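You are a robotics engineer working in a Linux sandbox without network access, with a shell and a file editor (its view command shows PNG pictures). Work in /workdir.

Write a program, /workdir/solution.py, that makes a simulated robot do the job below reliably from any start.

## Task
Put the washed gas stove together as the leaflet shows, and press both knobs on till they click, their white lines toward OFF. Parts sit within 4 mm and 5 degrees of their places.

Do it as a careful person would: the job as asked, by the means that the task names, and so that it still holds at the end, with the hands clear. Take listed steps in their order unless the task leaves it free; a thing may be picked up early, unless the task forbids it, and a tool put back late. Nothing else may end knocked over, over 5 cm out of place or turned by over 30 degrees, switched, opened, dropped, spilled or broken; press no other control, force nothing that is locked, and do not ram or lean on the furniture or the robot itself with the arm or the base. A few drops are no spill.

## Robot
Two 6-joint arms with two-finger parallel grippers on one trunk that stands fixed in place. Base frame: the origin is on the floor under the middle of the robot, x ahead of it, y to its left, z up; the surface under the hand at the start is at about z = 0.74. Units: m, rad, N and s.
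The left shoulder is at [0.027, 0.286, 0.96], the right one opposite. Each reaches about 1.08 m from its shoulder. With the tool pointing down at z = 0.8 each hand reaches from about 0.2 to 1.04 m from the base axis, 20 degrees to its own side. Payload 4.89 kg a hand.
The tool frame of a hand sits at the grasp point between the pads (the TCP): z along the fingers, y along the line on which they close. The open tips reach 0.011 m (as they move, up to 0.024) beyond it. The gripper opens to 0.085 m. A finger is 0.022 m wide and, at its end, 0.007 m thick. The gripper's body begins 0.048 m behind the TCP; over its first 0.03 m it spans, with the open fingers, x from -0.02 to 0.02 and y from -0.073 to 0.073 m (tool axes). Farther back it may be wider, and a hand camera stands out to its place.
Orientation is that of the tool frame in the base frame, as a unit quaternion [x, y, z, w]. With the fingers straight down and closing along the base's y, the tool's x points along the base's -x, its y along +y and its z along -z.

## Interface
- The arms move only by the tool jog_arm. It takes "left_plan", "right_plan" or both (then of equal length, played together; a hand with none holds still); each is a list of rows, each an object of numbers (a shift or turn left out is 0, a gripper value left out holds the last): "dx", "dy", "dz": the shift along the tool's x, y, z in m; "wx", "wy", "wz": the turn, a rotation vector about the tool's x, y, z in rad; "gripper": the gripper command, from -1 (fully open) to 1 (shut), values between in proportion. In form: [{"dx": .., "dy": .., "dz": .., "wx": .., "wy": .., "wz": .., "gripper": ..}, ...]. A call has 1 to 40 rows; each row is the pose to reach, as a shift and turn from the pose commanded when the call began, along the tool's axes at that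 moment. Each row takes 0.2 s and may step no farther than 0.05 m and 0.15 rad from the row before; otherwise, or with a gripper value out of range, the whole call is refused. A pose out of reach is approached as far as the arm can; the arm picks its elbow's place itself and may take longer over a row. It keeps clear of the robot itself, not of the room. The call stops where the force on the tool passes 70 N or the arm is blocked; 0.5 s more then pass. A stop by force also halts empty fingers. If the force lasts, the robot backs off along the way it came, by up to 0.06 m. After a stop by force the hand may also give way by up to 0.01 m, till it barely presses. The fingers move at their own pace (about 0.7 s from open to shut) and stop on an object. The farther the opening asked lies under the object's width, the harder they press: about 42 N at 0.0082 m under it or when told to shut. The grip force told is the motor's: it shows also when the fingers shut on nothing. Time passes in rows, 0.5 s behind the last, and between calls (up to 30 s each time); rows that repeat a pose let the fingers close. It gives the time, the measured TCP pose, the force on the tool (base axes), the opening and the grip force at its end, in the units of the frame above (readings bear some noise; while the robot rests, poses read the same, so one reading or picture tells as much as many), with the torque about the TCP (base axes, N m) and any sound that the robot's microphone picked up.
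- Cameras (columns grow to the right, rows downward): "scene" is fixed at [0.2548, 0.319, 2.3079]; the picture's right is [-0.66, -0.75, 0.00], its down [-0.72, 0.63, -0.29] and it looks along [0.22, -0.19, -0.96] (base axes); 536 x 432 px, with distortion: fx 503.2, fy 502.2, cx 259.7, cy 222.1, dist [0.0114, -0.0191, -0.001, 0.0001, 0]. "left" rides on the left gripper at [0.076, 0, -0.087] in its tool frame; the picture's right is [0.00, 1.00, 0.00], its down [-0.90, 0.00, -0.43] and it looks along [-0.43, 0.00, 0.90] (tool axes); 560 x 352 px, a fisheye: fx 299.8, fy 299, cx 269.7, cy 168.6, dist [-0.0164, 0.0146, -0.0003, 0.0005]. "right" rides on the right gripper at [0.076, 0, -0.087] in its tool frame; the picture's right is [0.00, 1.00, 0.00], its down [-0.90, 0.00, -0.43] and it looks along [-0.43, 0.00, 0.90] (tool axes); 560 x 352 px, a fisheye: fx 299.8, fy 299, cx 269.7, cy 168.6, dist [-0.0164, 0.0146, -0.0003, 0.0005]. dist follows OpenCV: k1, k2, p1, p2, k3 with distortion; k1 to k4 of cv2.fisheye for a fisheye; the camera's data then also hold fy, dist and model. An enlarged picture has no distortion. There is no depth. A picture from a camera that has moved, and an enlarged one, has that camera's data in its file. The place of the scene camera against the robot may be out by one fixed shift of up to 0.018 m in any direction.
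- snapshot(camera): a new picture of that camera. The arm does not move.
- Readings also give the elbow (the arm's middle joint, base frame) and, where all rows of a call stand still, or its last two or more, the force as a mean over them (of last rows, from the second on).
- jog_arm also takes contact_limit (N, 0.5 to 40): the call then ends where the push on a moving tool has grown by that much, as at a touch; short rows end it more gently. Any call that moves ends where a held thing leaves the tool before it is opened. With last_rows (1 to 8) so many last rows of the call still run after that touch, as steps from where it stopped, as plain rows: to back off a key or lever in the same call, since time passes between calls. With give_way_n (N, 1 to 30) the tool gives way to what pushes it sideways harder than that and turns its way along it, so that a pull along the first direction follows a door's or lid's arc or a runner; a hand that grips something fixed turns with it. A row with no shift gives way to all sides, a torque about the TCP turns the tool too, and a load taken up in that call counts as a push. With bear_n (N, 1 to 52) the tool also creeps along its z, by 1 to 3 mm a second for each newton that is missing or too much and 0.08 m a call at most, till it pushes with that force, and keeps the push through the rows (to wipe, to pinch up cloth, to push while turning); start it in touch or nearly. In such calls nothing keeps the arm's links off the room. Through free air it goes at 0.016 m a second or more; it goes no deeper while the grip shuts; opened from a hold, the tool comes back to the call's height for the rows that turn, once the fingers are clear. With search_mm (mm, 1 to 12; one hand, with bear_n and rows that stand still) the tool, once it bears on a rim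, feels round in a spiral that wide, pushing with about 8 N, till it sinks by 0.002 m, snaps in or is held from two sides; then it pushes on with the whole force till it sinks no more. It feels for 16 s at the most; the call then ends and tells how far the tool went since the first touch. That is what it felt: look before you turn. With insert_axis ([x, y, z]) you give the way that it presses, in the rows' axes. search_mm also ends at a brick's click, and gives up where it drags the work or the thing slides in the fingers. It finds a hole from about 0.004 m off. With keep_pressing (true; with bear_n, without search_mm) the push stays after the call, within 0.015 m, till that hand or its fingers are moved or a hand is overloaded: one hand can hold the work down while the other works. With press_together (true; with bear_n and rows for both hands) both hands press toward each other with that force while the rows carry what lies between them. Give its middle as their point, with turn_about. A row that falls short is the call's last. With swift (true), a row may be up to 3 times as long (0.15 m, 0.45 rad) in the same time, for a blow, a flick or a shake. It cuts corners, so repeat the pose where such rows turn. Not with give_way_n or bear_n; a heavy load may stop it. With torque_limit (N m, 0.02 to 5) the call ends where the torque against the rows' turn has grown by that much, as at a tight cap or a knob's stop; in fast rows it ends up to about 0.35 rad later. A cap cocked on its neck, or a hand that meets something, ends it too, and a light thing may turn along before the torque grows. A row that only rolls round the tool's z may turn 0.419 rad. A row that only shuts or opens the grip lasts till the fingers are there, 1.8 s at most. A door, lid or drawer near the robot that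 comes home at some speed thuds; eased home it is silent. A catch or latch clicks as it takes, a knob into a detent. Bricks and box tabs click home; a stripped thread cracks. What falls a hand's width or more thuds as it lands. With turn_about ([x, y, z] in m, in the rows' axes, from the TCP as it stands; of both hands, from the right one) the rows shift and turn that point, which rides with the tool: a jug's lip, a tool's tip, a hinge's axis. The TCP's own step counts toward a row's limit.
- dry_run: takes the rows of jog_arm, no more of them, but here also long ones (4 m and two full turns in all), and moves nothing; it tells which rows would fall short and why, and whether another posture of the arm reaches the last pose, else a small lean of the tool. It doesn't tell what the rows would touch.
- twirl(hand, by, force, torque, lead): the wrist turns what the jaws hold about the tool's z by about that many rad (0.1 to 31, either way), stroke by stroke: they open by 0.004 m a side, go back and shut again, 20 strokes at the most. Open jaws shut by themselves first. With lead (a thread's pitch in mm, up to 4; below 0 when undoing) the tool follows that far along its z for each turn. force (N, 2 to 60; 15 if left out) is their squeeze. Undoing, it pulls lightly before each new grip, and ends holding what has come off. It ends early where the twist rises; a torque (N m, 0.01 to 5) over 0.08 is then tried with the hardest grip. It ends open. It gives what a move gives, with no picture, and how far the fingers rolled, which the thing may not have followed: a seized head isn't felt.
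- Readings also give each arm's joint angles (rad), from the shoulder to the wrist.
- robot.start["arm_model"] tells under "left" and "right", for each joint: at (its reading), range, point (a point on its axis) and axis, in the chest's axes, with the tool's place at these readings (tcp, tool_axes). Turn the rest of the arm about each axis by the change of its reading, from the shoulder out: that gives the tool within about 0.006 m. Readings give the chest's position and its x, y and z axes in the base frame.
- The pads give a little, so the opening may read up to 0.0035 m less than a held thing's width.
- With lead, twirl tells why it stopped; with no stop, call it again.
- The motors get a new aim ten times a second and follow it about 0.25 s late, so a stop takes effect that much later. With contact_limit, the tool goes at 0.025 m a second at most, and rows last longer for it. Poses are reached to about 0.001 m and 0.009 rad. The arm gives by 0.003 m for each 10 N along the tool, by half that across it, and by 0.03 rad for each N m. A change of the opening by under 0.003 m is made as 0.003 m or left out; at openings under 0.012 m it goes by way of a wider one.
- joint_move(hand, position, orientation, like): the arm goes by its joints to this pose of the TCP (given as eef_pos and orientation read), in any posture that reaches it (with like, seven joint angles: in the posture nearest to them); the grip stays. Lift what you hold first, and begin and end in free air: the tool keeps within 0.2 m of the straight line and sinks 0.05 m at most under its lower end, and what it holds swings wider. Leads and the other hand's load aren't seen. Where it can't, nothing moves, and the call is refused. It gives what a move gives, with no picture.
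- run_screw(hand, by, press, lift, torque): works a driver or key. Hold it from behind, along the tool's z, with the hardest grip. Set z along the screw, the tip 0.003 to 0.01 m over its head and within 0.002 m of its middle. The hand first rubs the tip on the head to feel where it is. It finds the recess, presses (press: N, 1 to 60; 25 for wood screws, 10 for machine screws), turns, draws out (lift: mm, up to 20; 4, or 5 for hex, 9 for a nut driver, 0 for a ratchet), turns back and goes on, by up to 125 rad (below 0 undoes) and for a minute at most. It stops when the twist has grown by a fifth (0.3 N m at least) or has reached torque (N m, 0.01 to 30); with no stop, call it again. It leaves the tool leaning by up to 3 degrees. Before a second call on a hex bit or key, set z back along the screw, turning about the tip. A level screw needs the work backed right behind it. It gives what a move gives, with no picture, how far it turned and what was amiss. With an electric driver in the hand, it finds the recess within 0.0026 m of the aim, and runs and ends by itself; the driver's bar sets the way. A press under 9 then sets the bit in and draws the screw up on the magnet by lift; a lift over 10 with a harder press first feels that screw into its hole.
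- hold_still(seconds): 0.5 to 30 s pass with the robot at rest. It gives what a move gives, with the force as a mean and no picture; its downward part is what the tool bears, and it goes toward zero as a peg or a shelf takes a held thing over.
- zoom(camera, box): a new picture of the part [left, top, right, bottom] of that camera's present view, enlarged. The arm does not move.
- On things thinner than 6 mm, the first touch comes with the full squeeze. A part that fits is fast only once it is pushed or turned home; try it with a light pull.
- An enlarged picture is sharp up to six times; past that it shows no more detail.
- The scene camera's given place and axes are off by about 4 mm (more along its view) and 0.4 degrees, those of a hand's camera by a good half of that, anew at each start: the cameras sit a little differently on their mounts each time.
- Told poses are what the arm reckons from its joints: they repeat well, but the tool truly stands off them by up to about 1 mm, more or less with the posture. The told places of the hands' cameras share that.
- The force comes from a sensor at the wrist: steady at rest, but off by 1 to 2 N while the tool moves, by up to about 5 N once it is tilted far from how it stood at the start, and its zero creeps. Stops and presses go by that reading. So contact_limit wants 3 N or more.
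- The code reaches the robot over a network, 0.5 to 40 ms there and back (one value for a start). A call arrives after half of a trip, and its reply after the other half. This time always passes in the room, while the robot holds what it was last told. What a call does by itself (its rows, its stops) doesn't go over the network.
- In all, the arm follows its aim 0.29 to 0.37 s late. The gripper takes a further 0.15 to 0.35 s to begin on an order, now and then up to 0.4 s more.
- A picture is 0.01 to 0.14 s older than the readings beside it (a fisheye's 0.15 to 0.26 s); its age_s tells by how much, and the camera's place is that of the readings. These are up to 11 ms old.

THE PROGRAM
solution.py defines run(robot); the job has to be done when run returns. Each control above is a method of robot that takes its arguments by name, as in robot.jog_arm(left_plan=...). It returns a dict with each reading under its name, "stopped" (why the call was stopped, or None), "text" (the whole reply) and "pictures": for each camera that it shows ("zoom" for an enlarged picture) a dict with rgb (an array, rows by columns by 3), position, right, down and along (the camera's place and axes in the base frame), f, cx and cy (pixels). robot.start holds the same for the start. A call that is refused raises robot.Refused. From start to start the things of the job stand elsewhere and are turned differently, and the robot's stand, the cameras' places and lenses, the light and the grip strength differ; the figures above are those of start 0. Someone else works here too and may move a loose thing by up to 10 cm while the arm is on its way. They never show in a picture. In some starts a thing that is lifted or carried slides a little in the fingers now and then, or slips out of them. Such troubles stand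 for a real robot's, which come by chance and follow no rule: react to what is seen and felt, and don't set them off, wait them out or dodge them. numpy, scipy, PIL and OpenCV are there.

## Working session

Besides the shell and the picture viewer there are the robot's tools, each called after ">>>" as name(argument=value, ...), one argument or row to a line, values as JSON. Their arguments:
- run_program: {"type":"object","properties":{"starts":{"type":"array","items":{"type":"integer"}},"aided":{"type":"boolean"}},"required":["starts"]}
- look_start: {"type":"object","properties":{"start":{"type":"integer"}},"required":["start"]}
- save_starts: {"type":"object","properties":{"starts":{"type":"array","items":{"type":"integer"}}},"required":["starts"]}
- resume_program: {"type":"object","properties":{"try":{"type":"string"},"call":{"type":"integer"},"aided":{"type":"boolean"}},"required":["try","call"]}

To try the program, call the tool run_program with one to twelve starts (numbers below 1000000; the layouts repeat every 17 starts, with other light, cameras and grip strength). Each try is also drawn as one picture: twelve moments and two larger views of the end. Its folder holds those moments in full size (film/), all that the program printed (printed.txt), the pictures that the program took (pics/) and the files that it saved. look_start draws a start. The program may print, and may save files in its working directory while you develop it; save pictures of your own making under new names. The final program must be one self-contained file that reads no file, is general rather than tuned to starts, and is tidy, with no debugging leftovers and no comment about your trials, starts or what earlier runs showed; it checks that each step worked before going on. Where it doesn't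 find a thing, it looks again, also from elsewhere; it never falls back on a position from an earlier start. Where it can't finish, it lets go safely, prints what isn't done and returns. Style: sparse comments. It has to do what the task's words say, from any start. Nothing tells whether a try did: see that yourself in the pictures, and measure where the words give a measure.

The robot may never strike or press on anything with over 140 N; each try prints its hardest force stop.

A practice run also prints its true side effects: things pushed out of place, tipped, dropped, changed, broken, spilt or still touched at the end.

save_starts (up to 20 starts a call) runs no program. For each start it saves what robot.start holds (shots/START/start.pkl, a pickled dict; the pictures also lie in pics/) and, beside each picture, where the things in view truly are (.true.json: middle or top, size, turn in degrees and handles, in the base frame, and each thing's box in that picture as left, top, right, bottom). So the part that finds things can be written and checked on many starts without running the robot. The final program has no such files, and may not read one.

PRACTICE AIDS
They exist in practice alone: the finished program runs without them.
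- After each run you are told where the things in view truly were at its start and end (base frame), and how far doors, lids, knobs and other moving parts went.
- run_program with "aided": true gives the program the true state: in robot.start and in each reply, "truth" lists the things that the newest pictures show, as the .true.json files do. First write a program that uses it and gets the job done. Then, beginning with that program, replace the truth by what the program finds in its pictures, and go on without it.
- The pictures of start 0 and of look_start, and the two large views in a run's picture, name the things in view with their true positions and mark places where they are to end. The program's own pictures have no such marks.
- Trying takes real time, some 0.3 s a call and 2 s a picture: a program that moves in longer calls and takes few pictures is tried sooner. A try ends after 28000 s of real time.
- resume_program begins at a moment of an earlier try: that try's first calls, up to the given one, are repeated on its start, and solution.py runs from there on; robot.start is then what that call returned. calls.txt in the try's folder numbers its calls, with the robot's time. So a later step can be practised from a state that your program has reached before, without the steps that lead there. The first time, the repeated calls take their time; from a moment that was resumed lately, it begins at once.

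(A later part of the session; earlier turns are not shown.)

View /workdir/v/a.png

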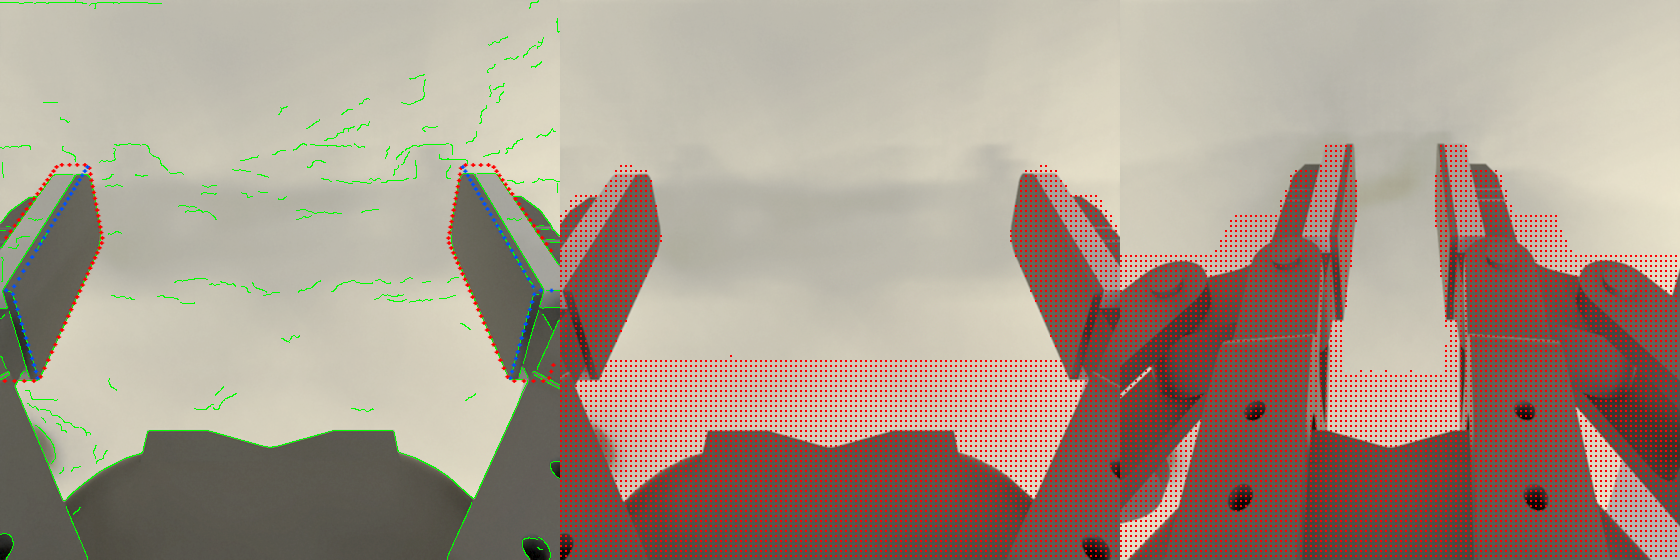

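```bash
cd /workdir && ls && cat build.sh && cat src/a_geom.py src/b_shapes.py
```

```text
build.sh
explib.py
meas.py
ortho.py
pics
runs
shots
sol.py
solution.py
src
start0
t1.py
t2.py
t3.py
t4.py
tools.py
v
#!/bin/bash
cd /workdir; cat src/[a-y]_*.py > sol.py
"""Assembles the two-burner gas stove in the leaflet's order and presses its knobs on."""
import itertools

import cv2
import numpy as np
from scipy.ndimage import maximum_filter
from scipy.spatial import cKDTree
from scipy.spatial.transform import Rotation

MM = 0.001
DEG = np.pi / 180
TABLE = 0.74
UP = np.array([0.0, 0.0, 1.0])


# ---------------------------------------------------------------- poses

def rot(vector):
    return Rotation.from_rotvec(vector).as_matrix()


def rotvec(matrix):
    return Rotation.from_matrix(matrix).as_rotvec()


def pose(position=(0, 0, 0), turn=None):
    out = np.eye(4)
    out[:3, 3] = position
    if turn is not None:
        out[:3, :3] = turn
    return out


def upright(x, y, z, yaw=0.0):
    return pose((x, y, z), rot(UP * yaw))


def inverse(frame):
    return pose(-frame[:3, :3].T @ frame[:3, 3], frame[:3, :3].T)


def apply(frame, points):
    return points @ frame[:3, :3].T + frame[:3, 3]


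def shifted(frame, shift):
    return pose(frame[:3, 3] + shift, frame[:3, :3])


def raised(frame, height):
    return shifted(frame, UP * height)


def turned(frame, vector, about):
    turn = rot(vector)
    return pose(about + turn @ (frame[:3, 3] - about), turn @ frame[:3, :3])


def between(a, b, share):
    turn = rot(rotvec(b[:3, :3] @ a[:3, :3].T) * share)
    return pose(a[:3, 3] + (b[:3, 3] - a[:3, 3]) * share, turn @ a[:3, :3])


def unit(vectors):
    return vectors / (np.linalg.norm(vectors, axis=-1, keepdims=True) + 1e-12)


def wrap(angle, period=2 * np.pi):
    return (angle + period / 2) % period - period / 2


def yaw_of(frame):
    return np.arctan2(frame[1, 0] - frame[0, 1], frame[0, 0] + frame[1, 1])


def tilt_of(frame):
    return np.arccos(np.clip(frame[2, 2], -1, 1))


def gap(a, b):
    return np.linalg.norm(a[:3, 3] - b[:3, 3])


def flat_gap(a, b):
    return np.linalg.norm(a[:2, 3] - b[:2, 3])


# ---------------------------------------------------------------- solids

class Shape:
    """A turned profile (r, z, anticlockwise) plus boxes (x, y, z ranges and a yaw), in mm."""

    CELL, PAD = 0.25 * MM, 30 * MM

    def __init__(self, profile=(), boxes=(), lines=(), shade="steel"):
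        self.shade = shade
        self.profile = np.array(profile, float).reshape(-1, 2) * MM
        self.lines = np.array(lines, float).reshape(-1, 2, 3) * MM
        spans = np.array([box[:3] for box in boxes], float).reshape(-1, 3, 2) * MM
        self.box_middle = spans.mean(2)
        self.box_half = np.abs(spans[..., 1] - spans[..., 0]) / 2
        self.box_turn = np.array([rot(UP * DEG * sum(box[3:])) for box in boxes]).reshape(-1, 3, 3)
        if len(self.profile):
            self._tabulate()
        self.skin, self.skin_normal = self._skin()
        self.height = self.skin[:, 2].max()
        self.radius = np.hypot(self.skin[:, 0], self.skin[:, 1]).max()
        self.middle = UP * (self.height + self.skin[:, 2].min()) / 2
        self.reach = np.linalg.norm(self.skin - self.middle, axis=1).max()

    def _tabulate(self):
        top = self.profile.max(0) + self.PAD
        self.origin = np.array([0, self.profile[:, 1].min() - self.PAD])
        grid = np.stack(np.meshgrid(np.arange(0, top[0], self.CELL),
                                    np.arange(self.origin[1], top[1], self.CELL), indexing="ij"), -1)
        nearest = np.full(grid.shape[:2], np.inf)
        inside = np.zeros(grid.shape[:2], bool)
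        for a, b in zip(self.profile, np.roll(self.profile, -1, 0)):
            if a[0] or b[0]:
                along = np.clip((grid - a) @ (b - a) / ((b - a) @ (b - a)), 0, 1)
                away = np.linalg.norm(grid - a - along[..., None] * (b - a), axis=-1)
                nearest = np.minimum(nearest, away)
            if a[1] != b[1]:
                cross = a[0] + (grid[..., 1] - a[1]) * (b[0] - a[0]) / (b[1] - a[1])
                inside ^= ((a[1] > grid[..., 1]) != (b[1] > grid[..., 1])) & (grid[..., 0] < cross)
        self.table = np.where(inside, -nearest, nearest)
        side = np.roll(self.profile, -1, 0) - self.profile
        self.side_normal = unit(np.c_[side[:, 1], -side[:, 0]])

    def _skin(self):
        points, normals = [], []
        for k, (a, b) in enumerate(zip(self.profile, np.roll(self.profile, -1, 0))):
            if a[0] or b[0]:
                count = int(np.linalg.norm(b - a) / (6 * MM)) + 2
                for r, z in np.linspace(a + (b - a) * 0.02, b + (a - b) * 0.02, count):
                    radial = circle(int(r / MM * 0.7) + 4)
                    points.append(radial * r + UP * z)
                    normals.append(radial * self.side_normal[k, 0] + UP * self.side_normal[k, 1])
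        for middle, half, turn in zip(self.box_middle, self.box_half, self.box_turn):
            ticks = [np.linspace(-1, 1, min(int(h / (3 * MM)) + 3, 9)) for h in half]
            grid = np.stack(np.meshgrid(*ticks), -1).reshape(-1, 3)
            grid = grid[np.abs(grid).max(1) == 1]
            points.append((grid * half + middle) @ turn.T)
            normals.append(unit(np.trunc(grid)) @ turn.T)
        return np.vstack(points), np.vstack(normals)

    def distance(self, points):
        """Signed distance of points (in the shape's frame) from its surface."""
        out = np.full(len(points), np.inf)
        if len(self.profile):
            cell = (np.c_[np.hypot(points[:, 0], points[:, 1]), points[:, 2]] - self.origin) / self.CELL
            within = np.clip(cell, 0, np.array(self.table.shape) - 1)
            index = np.rint(within).astype(int)
            out = self.table[index[:, 0], index[:, 1]] + np.abs(cell - within).max(1) * self.CELL
        for middle, half, turn in zip(self.box_middle, self.box_half, self.box_turn):
            x, y, z = (np.abs(points @ turn - middle) - half).T
            outer = np.sqrt(np.maximum(x, 0) ** 2 + np.maximum(y, 0) ** 2 + np.maximum(z, 0) ** 2)
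            out = np.minimum(out, outer + np.minimum(np.maximum(np.maximum(x, y), z), 0))
        return out

    def edges(self, eye, spacing):
        """Rows of point, tangent, outward normal and weight for the edges that face the eye."""
        rows = []
        crease = 0.25 if self.shade == "black" else 0.7

        def add(points, tangents, one, other):
            sight = unit(eye - points)
            facing = np.c_[(sight * one).sum(1), (sight * other).sum(1)]
            weight = np.where(facing.min(1) > 0, crease, 1.0)
            shown = (facing.max(1) > 0.03) & ((facing.min(1) < 0) | (facing.min(1) > 0.05))
            outward = np.broadcast_to(unit(one + other), points.shape)
            rows.append(np.c_[points, np.broadcast_to(tangents, points.shape), outward, weight][shown])

        def run(a, b):
            count = max(int(np.linalg.norm(b - a) / spacing), 1)
            return a + np.outer((np.arange(count) + 0.5) / count, b - a), unit(b - a)

        for k, (r, z) in enumerate(self.profile):
            before, after = self.side_normal[k - 1], self.side_normal[k]
            if r and before @ after < 0.9:
                radial = circle(max(int(2 * np.pi * r / spacing), 10))
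                add(radial * r + UP * z, np.cross(UP, radial),
                    radial * before[0] + UP * before[1], radial * after[0] + UP * after[1])
            r2, z2 = self.profile[(k + 1) % len(self.profile)]
            if after[0] > 0.5 and abs(z2 - z) > 3 * MM:
                grazing = (r - after[1] * (eye[2] - z) / after[0]) / (np.hypot(*eye[:2]) + 1e-9)
                for sign in (1, -1) if abs(grazing) < 1 else ():
                    angle = np.arctan2(eye[1], eye[0]) + sign * np.arccos(grazing)
                    radial = np.array([np.cos(angle), np.sin(angle), 0])
                    points, tangent = run(radial * r + UP * z, radial * r2 + UP * z2)
                    tail = np.r_[tangent, radial * after[0] + UP * after[1], 1.0]
                    rows.append(np.c_[points, np.tile(tail, (len(points), 1))])
        for middle, half, turn in zip(self.box_middle, self.box_half, self.box_turn):
            for k, s, t in itertools.product(range(3), (1, -1), (1, -1)):
                along, one, other = turn.T[k], turn.T[k - 1] * s, turn.T[k - 2] * t
                centre = turn @ middle + one * half[k - 1] + other * half[k - 2]
                add(*run(centre - along * half[k], centre + along * half[k]), one, other)
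        for a, b in self.lines:
            points, tangent = run(a, b)
            tail = np.r_[tangent, UP, 1.5]
            rows.append(np.c_[points, np.tile(tail, (len(points), 1))])
        return np.vstack(rows)


def circle(count):
    angle = np.arange(count) * 2 * np.pi / count
    return np.c_[np.cos(angle), np.sin(angle), np.zeros(count)]


def distance_to(bodies, points):
    """Distance of points from the nearest of some (shape, pose) bodies."""
    out = np.full(len(points), np.inf)
    for shape, frame in bodies:
        local = (points - frame[:3, 3]) @ frame[:3, :3]
        rough = np.linalg.norm(local - shape.middle, axis=1) - shape.reach
        near = rough < 0.03
        if near.any():
            rough[near] = shape.distance(local[near])
        out = np.minimum(out, rough)
    return out


def in_sight(points, eye, bodies):
    way = unit(eye - points)
    length = np.linalg.norm(eye - points, axis=1) - 0.04
    bodies = [(shape, frame) for shape, frame in bodies if len(points) and (np.linalg.norm(
        np.cross(apply(frame, shape.middle) - eye, way), axis=1).min() < shape.reach)]
    gone = np.zeros(len(points))
    clear = np.ones(len(points), bool)
    active = np.arange(len(points))
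    for _ in range(40):
        if not len(active):
            break
        room = distance_to(bodies, points[active] + way[active] * gone[active, None])
        clear[active[room < 0]] = False
        gone[active] += np.maximum(room, 0.7 * MM)
        active = active[clear[active] & (gone[active] < length[active])]
    return clear


def moved(bodies, frame):
    return [(shape, frame @ local) for shape, local in bodies]


def outline(x0, x1, y0, y1, z):
    corners = [(x0, y0, z), (x1, y0, z), (x1, y1, z), (x0, y1, z)]
    return list(zip(corners, corners[1:] + corners[:1]))


def pan_shape(r, hole):
    return Shape([(hole, 0), (r - 4.5, 0), (r - 2.2, 2.5), (r, 16), (r - 1.6, 16), (r - 3.7, 3.8),
                  (r - 6, 2), (hole, 2)])


def base_shape(r, bore, stem):
    return Shape([(bore + 1.5, 0), (stem, 0), (stem, 14), (r, 14), (r, 26), (r - 4.5, 26),
                  (r - 6, 24.5), (r - 6, 18), (bore, 18), (bore, 1.5)])


def ring_shape(r, bore):
    return Shape([(bore, 0), (r - 8, 0), (r - 6.5, 1.5), (r - 6.5, 7), (r, 7), (r, 16), (r - 2, 18),
                  (bore + 1.5, 18), (bore, 16.5)], shade="brass")


def cap_shape(r, plug):
    return Shape([(0, 0), (plug - 1.5, 0), (plug, 1.5), (plug, 7), (r, 7), (r, 13), (r - 3.5, 16), (0, 16)],
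                 shade="black")


def support_shape(r, inner):
    arms = [box + (yaw,) for yaw in (45, 135, 225, 315) for box in (
        ((r - 4.7, r + 2.7), (-2.3, 2.3), (7, 62.6)), ((inner, r + 2.7), (-2.3, 2.3), (51.3, 62.6)))]
    return Shape([(r - 4, 0), (r, 0), (r, 8), (r - 6, 8), (r - 6, 2)], arms, shade="black")


def jet_shape(r):
    return Shape([(0, 0), (r + 8, 0), (r + 8, 2), (r + 6, 4), (r, 4), (r, 16.5), (r - 1.5, 18), (0, 18)])


KNOB = Shape([(4.5, 0), (18, 0), (18, 16), (16, 18), (0, 18), (0, 14), (3, 14), (3, 1.5)],
             [((-4.8, 4.8), (-16.7, 16.7), (17, 28))], outline(-1.6, 1.6, 2, 15.8, 29), "black")
SPINDLE = Shape([(0, 0), (17, 0), (17, 3), (16, 4), (3, 4), (3, 17), (2, 18), (0, 18)])
```

```bash
cd /workdir && cat src/c_vision.py src/d_arm.py
```

```text
# ---------------------------------------------------------------- vision

class Picture:
    """An undistorted picture with its camera, its sharp edges and the hand that hides part of it."""

    BINS = 12

    def __init__(self, data, correction=np.zeros(3), hand=()):
        self.rgb = np.asarray(data["rgb"])
        self.eye = np.asarray(data["position"], float) + correction
        self.axes = np.array([data["right"], data["down"], data["along"]], float)
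        self.focal = float(data["f"])
        self.centre = np.array([data["cx"], data["cy"]], float)
        self.size = np.array(self.rgb.shape[1::-1])
        self.hand = list(hand)
        self._find_edges()

    def _find_edges(self):
        self.smooth = cv2.GaussianBlur(self.rgb.astype(np.float32), (0, 0), 1.3)
        gx = cv2.Sobel(self.smooth, cv2.CV_32F, 1, 0, scale=1 / 8)
        gy = cv2.Sobel(self.smooth, cv2.CV_32F, 0, 1, scale=1 / 8)
        xx, yy, xy = (gx * gx).sum(2), (gy * gy).sum(2), (gx * gy).sum(2)
        strength = np.sqrt((xx + yy + np.hypot(xx - yy, 2 * xy)) / 2)
        angle = np.arctan2(2 * xy, xx - yy) / 2
        nx, ny = np.cos(angle), np.sin(angle)
        v, u = np.indices(strength.shape, np.float32)

        def across(step):
            return cv2.remap(strength, u + step * nx, v + step * ny, cv2.INTER_LINEAR,
                             borderMode=cv2.BORDER_REPLICATE)

        before, after = across(-1), across(1)
        rise = strength - np.minimum(across(-4), across(4))
        noise = max(np.percentile(strength, 25), 0.12)
        ridge = (strength > before) & (strength >= after) & (rise > np.maximum(2.0 * noise, 0.35 * strength))
        count, label = cv2.connectedComponents(ridge.astype(np.uint8))
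        mass = np.bincount(label[ridge], np.minimum(rise[ridge] / noise, 12), count)
        ridge &= mass[label] > 45
        step = (0.5 * (before - after) / (before + after - 2 * strength - 1e-9))[ridge]
        angle = angle[ridge]
        self.edge_at = np.c_[u[ridge] + step * nx[ridge], v[ridge] + step * ny[ridge]]
        self.tree = cKDTree(np.vstack([self.key(self.edge_at, angle), np.full(4, 1e5)]))
        self.edge_at = np.vstack([self.edge_at, np.full(2, 1e5)])
        self.chamfer = np.empty((self.BINS,) + ridge.shape, np.float32)
        for k in range(self.BINS):
            free = np.ones(ridge.shape, np.uint8)
            free[ridge] = np.abs(wrap(angle - k * np.pi / self.BINS, np.pi)) > 17 * DEG
            self.chamfer[k] = np.minimum(cv2.distanceTransform(free, cv2.DIST_L2, 3), 99)

    @staticmethod
    def key(pixels, angle):
        return np.c_[pixels, 3.5 * np.cos(2 * angle), 3.5 * np.sin(2 * angle)]

    def project(self, points):
        local = (points - self.eye) @ self.axes.T
        return self.centre + self.focal * local[..., :2] / np.maximum(local[..., 2:], 1e-3)

    def shows(self, points, margin=4):
        pixels = self.project(points)
        return ((pixels > margin) & (pixels < self.size - 1 - margin)).all(-1)

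    def on_plane(self, pixels, z):
        rays = np.c_[(pixels - self.centre) / self.focal, np.ones(len(pixels))] @ self.axes
        return self.eye + rays * (z - self.eye[2]) / np.minimum(rays[:, 2:], -0.2)

    def scale_at(self, point):
        """Pixels a metre."""
        return self.focal / max((point - self.eye) @ self.axes[2], 0.02)

    def normal_angle(self, points, tangents):
        step = self.project(points + tangents * 1e-4) - self.project(points)
        return np.arctan2(step[..., 0], -step[..., 1])

    def edge_distance(self, pixels, angle):
        u = np.clip(pixels[..., 0] + 0.5, 0, self.size[0] - 1).astype(int)
        v = np.clip(pixels[..., 1] + 0.5, 0, self.size[1] - 1).astype(int)
        return self.chamfer[np.rint(angle * self.BINS / np.pi).astype(int) % self.BINS, v, u]

    def colours(self, points):
        u, v = np.clip(np.rint(self.project(points)), 0, self.size - 1).astype(int).T
        return self.smooth[v, u]

    def contour(self, bodies, others=(), spacing=6):
        """Points, tangents and weights of the bodies' edges that this picture should show."""
        rows = []
        for shape, frame in bodies:
            scale = self.scale_at(apply(frame, shape.middle))
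            edge = shape.edges(apply(inverse(frame), self.eye), spacing / scale)
            turn = frame[:3, :3].T
            rows.append(np.c_[apply(frame, edge[:, :3]), edge[:, 3:6] @ turn, edge[:, 6:9] @ turn, edge[:, 9]])
        rows = np.vstack(rows)
        rows = rows[self.shows(rows[:, :3])]
        rows = rows[in_sight(rows[:, :3] + rows[:, 6:9] * 0.45 * MM, self.eye,
                             list(bodies) + list(others) + self.hand)]
        return rows[:, :3], rows[:, 3:6], rows[:, 9]


class Match:
    """A fitted pose, the share of expected edges found there, and how many were expected."""

    def __init__(self, frame, score=0.0, count=0, doubt=np.inf):
        self.pose, self.score, self.count, self.doubt = frame, score, count, doubt


def fit(bodies, start, pictures, spread, others=(), rounds=2, tries=1500):
    """Moves bodies (given in a frame at start) onto the pictures' edges.

    spread: how far the pose may be off along and about the base's x, y, z; 0 holds that fixed.
    """
    random = np.random.default_rng(0)
    spread = np.array(spread, float)
    frame, total = start.copy(), np.zeros(6)
    pivot_local = np.mean([apply(local, shape.middle) for shape, local in bodies], 0)
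    for stage in range(rounds):
        pivot = apply(frame, pivot_local)
        views = []
        for picture in pictures:
            points, tangents, weight = picture.contour(moved(bodies, frame), others)
            if len(points) > 3:
                views.append((picture, points, tangents, weight))
        if not views:
            return Match(frame)
        linear = [_linearise(picture, points, tangents, pivot) for picture, points, tangents, _ in views]
        weights = np.concatenate([view[3] for view in views])
        step = _search(views, linear, spread * 0.3 ** stage, random, tries)
        for blur in (2.5, 1.8, 1.2, 0.9, 0.8, 0.8):
            slope, error = [], []
            for picture, points, tangents, _ in views:
                turn = rot(step[3:])
                pixels, angle, jacobian = _linearise(picture, (points - pivot) @ turn.T + pivot + step[:3],
                                                     tangents @ turn.T, pivot + step[:3])
                normal = np.c_[np.cos(angle), np.sin(angle)]
                away, index = picture.tree.query(picture.key(pixels, angle))
                off = ((picture.edge_at[index] - pixels) * normal).sum(1)
                error.append(np.where(away < 2.5 + blur, off, 99))
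                slope.append(np.einsum("ni,nij->nj", normal, jacobian) * spread)
            slope, error = np.vstack(slope), np.concatenate(error)
            trust = weights * np.exp(-0.5 * (error / blur) ** 2)
            stiffness = slope.T @ (slope * trust[:, None]) + 2 * np.eye(6)
            pull = slope.T @ (trust * error) - 2 * (total + step) / np.where(spread > 0, spread, 1)
            step = step + np.linalg.solve(stiffness, pull) * spread
        frame = shifted(turned(frame, step[3:], pivot), step[:3])
        total += step
    score = (weights * np.exp(-0.5 * (error / 1.2) ** 2)).sum() / weights.sum()
    doubt = np.sqrt((np.diag(np.linalg.inv(stiffness)) * spread ** 2)[:2].sum())
    return Match(frame, score, weights.sum(), doubt)


def _linearise(picture, points, tangents, pivot):
    pixels = picture.project(points)
    moves = [np.broadcast_to(axis, points.shape) for axis in np.eye(3)]
    moves += [np.cross(axis, points - pivot) for axis in np.eye(3)]
    jacobian = (picture.project(points + np.array(moves) * 1e-5) - pixels) / 1e-5
    return pixels, picture.normal_angle(points, tangents), jacobian.transpose(1, 2, 0)


def _search(views, linear, spread, random, tries):
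    """Annealed random search for the small motion that brings the most edges together."""
    count = sum(len(view[1]) for view in views)
    keep = slice(None, None, count // 200 + 1)
    sway = np.sqrt(np.mean(np.concatenate([((each[2] * spread) ** 2).sum((1, 2)) for each in linear])))
    steps, width = np.zeros((1, 6)), 1.0
    while True:
        noise = random.normal(size=(tries, 6)) * spread * width
        steps = np.vstack([steps, steps[random.integers(len(steps), size=tries)] + noise])
        blur = max(1.2, 0.2 * sway * width)
        merit = 0
        for (picture, _, _, weight), (pixels, angle, jacobian) in zip(views, linear):
            shift = (steps @ jacobian[keep].reshape(-1, 6).T).reshape(len(steps), -1, 2)
            away = picture.edge_distance(pixels[keep] + shift, angle[keep])
            merit = merit + (1 / (1 + (away / blur) ** 2)) @ weight[keep]
        steps = steps[np.argsort(-merit)[:tries // 40]]
        if sway * width < 2:
            return steps[0]
        width *= 0.45


# ---------------------------------------------------------------- arms

FULL_OPENING = 0.085


class Setback(Exception):
    """A step did not go as planned; the caller looks again and retries."""


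class Slipped(Setback):
    """The held part has left the fingers."""


def tip_of(width):
    """How far the fingertips reach beyond the TCP at this opening."""
    return np.sqrt(0.0567 ** 2 - (width / 2 - 0.0055) ** 2) - 0.0323


def pad_boxes(width):
    half, tip = width / 2 / MM, tip_of(width) / MM
    return [((-11, 11), (s * half, s * (half + 7)), (tip - 37.5, tip)) for s in (1, -1)]


def hand_shape(width):
    half, tip = width / 2 / MM, tip_of(width) / MM
    boxes = pad_boxes(width)
    for s in (1, -1):
        boxes += [((-8, 8), (s * (half + 7), s * (half + 14.5)), (tip - 50, tip - 7)),
                  ((-19, 19), (s * half, s * (half + 18)), (tip - 62, tip - 39)),
                  ((-15, 15), (s * half, s * min(half + 42, 73)), (tip - 62, tip - 44))]
    boxes += [((-20, 20), (-70, 70), (-78, -46)), ((-40, 40), (-62, 62), (-110, -66)),
              ((-45, 45), (-45, 45), (-200, -110))]
    return Shape(boxes=boxes)


CAMERA_HOUSING = Shape(boxes=[((40, 98), (-22, 22), (-130, -78))])


def pointing(yaw, lean=0.0):
    """Tool axes with the camera behind heading yaw and the fingers leaning ahead by lean."""
    return rot(UP * yaw) @ rot((0, -lean, 0)) @ np.diag([-1.0, 1.0, -1.0])


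class Arm:
    def __init__(self, robot, side):
        self.robot, self.side = robot, side
        self.outward = 1 if side == "left" else -1
        self.reading = robot.start
        self.aim = self.tool
        self.lens = robot.start["pictures"][side]
        self.lens_turn = np.array([self.lens[k] for k in ("right", "down", "along")]) @ self.aim[:3, :3]
        self.lens_at = apply(inverse(self.aim), np.array(self.lens["position"]))
        self.lens_error = np.zeros(3)
        self.load = self.load_pose = None
        self._shapes = {}
        model = robot.start["arm_model"][side]
        point, axis = np.array(model["point"]), np.array(model["axis"])
        down = np.array(model["tool_axes"][2])
        self.shoulder = point[0] + robot.start["chest position"]
        self.tool_length = (np.array(model["tcp"]) - point[5]) @ down
        wrist = model["tcp"] - self.tool_length * down
        self.side_step = (wrist - point[0]) @ axis[1]
        self.wrist_length = np.linalg.norm(wrist - point[5])
        self.upper, self.fore = (np.linalg.norm(np.cross(point[b] - point[a], axis[1])) for a, b in ((1, 3), (3, 4)))
        self.roll_range = model["range"][6][1]

    @property
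    def tool(self):
        return pose(self.reading[self.side + "_eef_pos"],
                    Rotation.from_quat(self.reading[self.side + "_orientation"]).as_matrix())

    @property
    def width(self):
        return float(self.reading[self.side + "_width"])

    def shape(self, width=None):
        key = round((self.width if width is None else width) / MM)
        if key not in self._shapes:
            self._shapes[key] = hand_shape(key * MM)
        return self._shapes[key]

    def posture(self, frames):
        """Spare reach, last joint's angle, wrist axis and wrist joints' places for tool poses."""
        down = frames[..., :3, 2]
        wrist = frames[..., :3, 3] - self.tool_length * down
        way = wrist - self.shoulder
        span = np.maximum(np.hypot(way[..., 0], way[..., 1]), 0.2)
        heading = np.arctan2(way[..., 1], way[..., 0]) - np.arcsin(self.side_step / span)
        across = np.stack([-np.sin(heading), np.cos(heading), 0 * heading], -1)
        axis = unit(np.cross(down, across))
        middle = wrist - self.wrist_length * axis
        forearm_end = middle - self.side_step * across
        stretch = np.linalg.norm(forearm_end - self.shoulder, axis=-1)
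        spare = np.minimum(self.upper + self.fore - stretch, stretch - 0.26)
        spare = np.where(np.abs((down * across).sum(-1)) < 0.9, spare, -1)
        roll = np.arctan2((frames[..., :3, 1] * axis).sum(-1), -(frames[..., :3, 0] * axis).sum(-1))
        return spare, roll, axis, np.stack([wrist, middle, forearm_end], -2)

    def reaches(self, frames, margin=0.012):
        spare, roll = self.posture(frames)[:2]
        return (spare > margin) & (np.abs(roll) < self.roll_range - 0.08)

    def drawn_in(self, frame, margin=0.02):
        """The pose, moved toward the shoulder as far as needed to be within reach."""
        inward = unit((self.shoulder - frame[:3, 3]) * (1, 1, 0))
        for _ in range(40):
            if self.posture(frame)[0] > margin:
                break
            frame = shifted(frame, inward * 0.005)
        return frame

    def blend(self, a, b, share):
        """A pose on the way from a to b on which the last joint turns evenly, inside its range."""
        down = unit(a[:3, 2] * (1 - share) + b[:3, 2] * share)
        frame = pose(a[:3, 3] * (1 - share) + b[:3, 3] * share)
        frame[:3, 2] = down
        roll = self.posture(a)[1] * (1 - share) + self.posture(b)[1] * share
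        axis = self.posture(frame)[2]
        frame[:3, 0] = -rot(-down * roll) @ axis
        frame[:3, 1] = np.cross(down, frame[:3, 0])
        return frame

    def call(self, rows, **options):
        try:
            self.reading = self.robot.jog_arm(**{self.side + "_plan": rows}, **options)
        except self.robot.Refused as refusal:
            raise Setback(f"move refused: {refusal}")
        stop = self.reading["stopped"]
        if stop:
            self.aim = self.tool
        if self.load and ((stop and "left the tool" in stop) or self.width < 0.0012):
            raise Slipped(f"the {self.load.name} left the fingers")
        return stop

    def row(self, frame):
        step = inverse(self.aim) @ frame
        return dict(zip(("dx", "dy", "dz", "wx", "wy", "wz"), map(float, np.r_[step[:3, 3], rotvec(step[:3, :3])])))

    def follow(self, frames, **options):
        """Runs poses as rows. True if a touch ended them early."""
        frames = list(frames)
        while frames:
            rows = []
            for frame in frames[:40]:
                row = self.row(frame)
                if rows and np.linalg.norm([row["wx"], row["wy"], row["wz"]]) > 2.2:
                    break
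                rows.append(row)
            stop = self.call(rows, **options)
            if stop:
                if "contact_limit" in options and "as much as was asked" in stop:
                    return True
                raise Setback(f"{self.side} arm stopped: {stop}")
            self.aim, frames = frames[len(rows) - 1], frames[len(rows):]
        self.aim = between(self.aim, self.tool, 0.3)
        return False

    def move(self, *goals, speed=0.2, **options):
        """Goes through the goals, easing in and out at each, and comes to rest."""
        frames, last = [], self.aim
        for goal in goals:
            marks = [self.blend(last, goal, share) for share in np.linspace(0, 1, 9)]
            turn = max(np.linalg.norm(rotvec(b[:3, :3] @ a[:3, :3].T)) for a, b in zip(marks, marks[1:])) * 8
            cruise = max(gap(last, goal) / (speed * 0.2), turn / 0.11)
            if cruise > 0.002:
                steps = np.ones(int(cruise) + 1)
                if cruise > 0.3 and "contact_limit" not in options:
                    steps = np.r_[0.3, 0.7, steps[1:], 0.7, 0.3]
                frames += [self.blend(last, goal, share) for share in np.cumsum(steps) / steps.sum()]
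            last = goal
        return self.follow(frames + [last] * (1 if "contact_limit" in options else 2), **options)

    def feel(self, goal, force=5.0):
        """Moves slowly and stops at a touch. True if it touched."""
        return self.move(goal, speed=0.05, contact_limit=force)

    def settle(self, goal):
        """Nudges the tool till it reads within a fraction of a millimetre of the goal."""
        self.move(goal)
        for _ in range(3):
            if flat_gap(self.tool, goal) < 0.35 * MM:
                break
            self.aim = between(self.aim, self.tool, 0.4)
            self.follow([goal, goal])

    def open(self, width):
        self.load = self.load_pose = None
        if abs(width - self.width) > 0.002:
            self.call([{"gripper": float(np.clip(1 - 2 * width / FULL_OPENING, -1, 1))}])

    def shut(self):
        self.call([{"gripper": 1.0}])

    def eye_at(self, frame):
        return apply(frame, self.lens_at + self.lens_error)

    def pixels(self, frame, points):
        """Where points lie in the whole fisheye picture with the tool at frame."""
        x, y, z = ((apply(inverse(frame), points) - self.lens_at) @ self.lens_turn.T).T
        off = np.hypot(x, y) + 1e-9
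        bend = self.lens["f"] * np.arctan2(off, z) / off
        return np.c_[self.lens["cx"] + x * bend, self.lens["cy"] + y * bend]

    @property
    def picture_size(self):
        return np.array(np.shape(self.lens["rgb"])[1::-1])

    def look(self, points, border=12):
        """An enlarged picture of the part of the view that holds these points."""
        tool = self.tool
        pixels = self.pixels(tool, np.array(points))
        low, high = pixels.min(0) - border, pixels.max(0) + border
        low, high = np.clip(low, 0, self.picture_size - 40), np.clip(high, 40, self.picture_size)
        size = np.minimum(np.maximum(high - low, max(110, 0.6 * (high - low).max())), self.picture_size)
        low = np.clip((low + high - size) / 2, 0, self.picture_size - size)
        reply = self.robot.zoom(camera=self.side, box=[int(v) for v in np.r_[low, low + size]])
        return Picture(reply["pictures"]["zoom"], tool[:3, :3] @ self.lens_error, [(self.shape(), tool)])

    def calibrate(self):
        """Finds how far the camera sits off its told place, from the open pads that it sees."""
        pads, tool = Shape(boxes=pad_boxes(self.width)), self.tool
        picture = self.look(apply(tool, pads.skin))
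        picture.hand = []
        match = fit([(pads, pose())], tool, [picture], (3 * MM,) * 3 + (0,) * 3, tries=4000)
        error = -apply(inverse(tool), match.pose[:3, 3])
        good = match.score > 0.3 and np.linalg.norm(self.lens_error + error) < 9 * MM
        if good:
            self.lens_error = self.lens_error + error
        return good
```

```bash
cd /workdir && cat tools.py && cat t4.py && cat solution.py | head -80 && ls runs && cat shots/0/pics/000_scene.true.json | head -60
```

```text
import pickle, json, numpy as np, cv2
def start(i): return pickle.load(open(f'/workdir/shots/{i}/start.pkl','rb'))
def truth(i):
    out={}
    for c in ['scene','left','right']:
        for t in json.load(open(f'/workdir/shots/{i}/pics/000_{c}.true.json'))['things']:
            out[(t['name'],tuple(t['centre']))]=t
    return list(out.values())
def save(name,rgb,s=1):
    if s!=1: rgb=cv2.resize(rgb,None,fx=s,fy=s,interpolation=cv2.INTER_CUBIC)
    cv2.imwrite(f'/workdir/v/{name}.png',rgb[...,::-1])
def grid(ims,n):
    h=max(i.shape[0] for i in ims);w=max(i.shape[1] for i in ims)
    m=(len(ims)+n-1)//n
    G=np.zeros((m*h,n*w,3),np.uint8)
    for k,i in enumerate(ims):
        if i.ndim==2: i=np.dstack([i]*3)
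        G[k//n*h:k//n*h+i.shape[0],k%n*w:k%n*w+i.shape[1]]=i
    return G
def pk(run,name): return pickle.load(open(f'/workdir/runs/{run}/{name}.pkl','rb'))
def zp(run,name):
    p=pk(run,name)['pictures']; return p[list(p)[0]]
def gam(im,g=0.6): return (255*(im/255.)**g).astype(np.uint8)
def overlay(pic,bodies,others=(),size=None,edges=False,sp=8):
    im=gam(pic.rgb).copy()
    if edges:
        for u,v in pic.edge_at[:-1]: im[min(int(v+.5),im.shape[0]-1),min(int(u+.5),im.shape[1]-1)]=(0,255,0)
    if len(bodies):
        P,T,W=pic.contour(bodies,others,sp)
        for u,w in zip(pic.project(P),W): cv2.circle(im,(int(round(u[0]*16)),int(round(u[1]*16))),22,(255,0,0) if w>=1 else (0,80,255),-1,cv2.LINE_AA,4)
    return cv2.resize(im,(size,int(size*im.shape[0]/im.shape[1])),interpolation=cv2.INTER_AREA) if size else im
from tools import *
from sol import *
class R: pass
for i in [0,1,2,5,9]:
    r=R(); r.start=start(i)
    for s in ['left','right']:
        a=Arm(r,s); sp,roll,ax,w=a.posture(a.tool)
        print(i,s,np.round(a.lens_at,4),np.round(a.lens_turn[2],4),a.lens['f'],a.lens['cx'],a.lens['cy'],a.picture_size,round(float(roll),3),r.start[s+'_joint angles'][6],np.round([a.tool_length,a.side_step,a.wrist_length,a.upper,a.fore],4), np.abs(a.blend(a.tool,a.tool,.5)-a.tool).max().round(5))
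ims=[]
for g,w in [(-1,.0851),(-0.5,.0644),(0,.0428),(0.5,.0207)]:
    d=zp('004_start21',f'fing{g}');p=Picture(d)
    Rt=p.axes.T@a.lens_turn; tool=pose(p.eye-Rt@np.array([.0756,0,-.0873]),Rt)
    pads=Shape(boxes=pad_boxes(w))
    m=fit([(pads,pose())],tool,[p],(3*MM,)*3+(0,)*3,tries=4000)
    print(g,np.round(apply(inverse(tool),m.pose[:3,3])*1000,2),m.score)
    ims.append(overlay(p,[(pads,m.pose)],edges=True))
    if g in(-1,0.5):
        hs=hand_shape(w); v,u=np.mgrid[0:560:5,0:560:5]; P=p.eye+unit(np.c_[(np.c_[u.ravel(),v.ravel()]-p.centre)/p.focal,np.ones(u.size)]@p.axes)*0.2
        vis=in_sight(P,p.eye,[(hs,m.pose)]); im=gam(p.rgb).copy()
        for a_,b_ in zip(u.ravel()[~vis],v.ravel()[~vis]): im[b_:b_+2,a_:a_+2]=(255,0,0)
        ims.append(im)
save('a',grid([ims[k] for k in (0,1,5)],3))
import numpy as np, cv2, pickle
from scipy.spatial.transform import Rotation as Rot
def down(yaw,pitch=0):
    return Rot.from_euler('z',yaw).as_matrix()@Rot.from_euler('y',pitch).as_matrix()@np.diag([-1.,1,-1])
class B:
    def __init__(s,robot):
        s.r=robot; s.last=robot.start; s.n=0
    def pose(s,h):
        return np.array(s.last[h+'_eef_pos']),Rot.from_quat(s.last[h+'_orientation']).as_matrix()
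    def rows(s,h,p,R,step=0.045,grip=None,n=None):
        p0,R0=s.pose(h)
        d=R0.T@(np.array(p)-p0); w=Rot.from_matrix(R0.T@R).as_rotvec()
        n=n or max(1,int(np.ceil(max(np.linalg.norm(d)/step,np.linalg.norm(w)/0.14))))
        out=[]
        for k in range(1,n+1):
            r=dict(zip(['dx','dy','dz','wx','wy','wz'],map(float,np.r_[d,w]*k/n)))
            if grip is not None: r['gripper']=grip
            out.append(r)
        return out
    def go(s,h,p,R,step=0.045,grip=None,**k):
        s.last=s.r.jog_arm(**{h+'_plan':s.rows(h,p,R,step,grip)},**k)
        pp,RR=s.pose(h)
        print('go',h,np.round(p,4),'err',np.round((pp-p)*1000,1),np.round(np.degrees(Rot.from_matrix(RR@R.T).as_rotvec()),2),s.last['stopped'],s.last[h+'_wrist_force'],s.last[h+'_width'],s.last['time'],list(s.last.get('pictures',{})))
        return s.last
    def keep(s,name,res):
        pickle.dump(res,open(name+'.pkl','wb'))
        return res
    def snap(s,cam,name):
        return s.keep(name,s.r.snapshot(camera=cam))
    def zoom(s,cam,box,name):
        return s.keep(name,s.r.zoom(camera=cam,box=box))
def project(c,P):
    P=np.asarray(P,float)-c['position']
    x,y,z=P@c['right'],P@c['down'],P@c['along']
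    if c.get('model')=='fisheye':
        r=np.hypot(x,y)+1e-12; t=np.arctan2(r,z); k=c['dist']
        td=t*(1+k[0]*t**2+k[1]*t**4+k[2]*t**6+k[3]*t**8)
        a,b=x*td/r,y*td/r
    else:
        a,b=x/z,y/z
        if c.get('model')=='radial':
            k=c['dist'];r2=a*a+b*b;g=1+k[0]*r2+k[1]*r2*r2+k[4]*r2**3
            a,b=a*g+2*k[2]*a*b+k[3]*(r2+2*a*a),b*g+k[2]*(r2+2*b*b)+2*k[3]*a*b
    return np.stack([c['cx']+c['f']*a,c['cy']+c.get('fy',c['f'])*b],-1)
CAM=np.array([0.076,0,-0.087]); ALONG=np.array([-0.43,0,0.903])
def view(b,h,P,dist,yaw,elev,name,half):
    R=down(yaw,np.radians(25.5-(90-elev)))
    a=R@ALONG
    p=np.array(P)-a*dist-R@CAM
    b.go(h,p,R)
    c=dict(position=p+R@CAM)
    w=max(47,half/dist*300)
    return b.zoom(h,[int(270-w),int(169-w),int(270+w),int(169+w)],name)
def tip(w): return 0.0107+np.sqrt(0.0567**2-(w/2-0.0055)**2)-0.043
def gcmd(w): return float(np.clip(1-2*w/0.0853,-1,1))
def jog(b,h,rows,**k):
    b.last=b.r.jog_arm(**{h+'_plan':rows},**k); return b.last
def run(robot):
    b=B(robot)
    T={t['name']+('L' if t['centre'][1]>0 else 'R'):t for t in robot.start['truth']}
    b.go('left',[0.5,0.5,1.05],down(0)); b.go('right',[0.5,-0.5,1.05],down(0))
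    for k,t in T.items():
        if 'gas' in k or 'leaf' in k or k=='stove knobR': continue
        h='left' if k[-1]=='L' else 'right'
        nm=k.replace(' ','_')
        c=np.array(t['centre']); d=t['size'][0]; yaw=0
        if 'drip' in k:
            P=c+[0,d/2-0.003,0]; w=0.002; z=0.7435; op=0.02
        elif 'support' in k:
            yaw=np.radians((t['yaw']+45+90)%90)+np.pi/2*0
            if yaw>np.pi/4: yaw-=np.pi/2
            P=c-(d/2-0.025)*np.array([np.cos(yaw),np.sin(yaw),0]); w=0.005; z=0.785; op=0.025
        else:
            P=c.copy(); w=d; op=d+0.016
            z={'base':0.757,'ring':0.749,'cap':0.747,'knob':0.748}[k[:-1].split()[-1]]
        P[2]=z+tip(w)
        b.go(h,P+[0,0,0.12],down(yaw),grip=gcmd(op))
        b.go(h,P+[0,0,0.02],down(yaw))
        b.go(h,P,down(yaw),step=0.01,contact_limit=5)
        jog(b,h,[dict(gripper=1)])
002_start1
003_start4
004_start21
005_start1
{"time_s": 0.0, "things": [{"name": "gas stove", "centre": [0.667, 0.026, 0.783], "size": [0.464, 0.297, 0.086], "yaw": -87.0, "tilt": 0, "foot_top_z": [0.74, 0.826], "box": [162, 132, 328, 288]}, {"name": "large drip pan", "centre": [0.592, 0.352, 0.748], "size": [0.136, 0.136, 0.016], "yaw": -90.0, "tilt": 0, "foot_top_z": [0.74, 0.756], "box": [158, 281, 187, 314]}, {"name": "large burner base", "centre": [0.541, 0.496, 0.753], "size": [0.06, 0.06, 0.026], "yaw": -100.0, "tilt": 0, "foot_top_z": [0.74, 0.766], "box": [142, 325, 163, 346]}, {"name": "large flame ring", "centre": [0.761, 0.599, 0.749], "size": [0.06, 0.06, 0.018], "yaw": -50.0, "tilt": 0, "foot_top_z": [0.74, 0.758], "box": [73, 293, 93, 313]}, {"name": "large burner cap", "centre": [0.989, 0.478, 0.748], "size": [0.052, 0.052, 0.016], "yaw": 75.0, "tilt": 0, "foot_top_z": [0.74, 0.756], "box": [64, 218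, 82, 234]}, {"name": "large pan support", "centre": [0.788, 0.369, 0.771], "size": [0.151, 0.151, 0.063], "yaw": -101.0, "tilt": 0, "foot_top_z": [0.74, 0.803], "box": [110, 222, 162, 274]}, {"name": "small drip pan", "centre": [0.605, -0.349, 0.748], "size": [0.112, 0.112, 0.016], "yaw": -163.0, "tilt": 0, "foot_top_z": [0.74, 0.756], "box": [323, 137, 356, 169]}, {"name": "small burner base", "centre": [0.631, -0.543, 0.753], "size": [0.046, 0.046, 0.026], "yaw": 177.0, "tilt": 0, "foot_top_z": [0.74, 0.766], "box": [368, 107, 382, 120]}, {"name": "small flame ring", "centre": [0.769, -0.471, 0.749], "size": [0.046, 0.046, 0.018], "yaw": 113.0, "tilt": 0, "foot_top_z": [0.74, 0.758], "box": [325, 93, 339, 107]}, {"name": "small burner cap", "centre": [0.502, -0.481, 0.748], "size": [0.038, 0.038, 0.016], "yaw": -47.0, "tilt": 0, "foot_top_z": [0.74, 0.756], "box": [383, 146, 395, 156]}, {"name": "small pan support", "centre": [0.8, -0.358, 0.771], "size": [0.127, 0.127, 0.063], "yaw": -92.0, "tilt": 0, "foot_top_z": [0.74, 0.803], "box": [284, 88, 324, 131]}, {"name": "stove knob", "centre": [0.887, 0.617, 0.754], "size": [0.036, 0.036, 0.029], "yaw": -29.0, "tilt": 0, "foot_top_z": [0.74, 0.769], "box": [47, 271, 62, 283]}, {"name": "stove knob", "centre": [0.943, -0.348, 0.754], "size": [0.036, 0.036, 0.029], "yaw": 105.0, "tilt": 0, "foot_top_z": [0.74, 0.769], "box": [268, 82, 278, 93]}]}
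```

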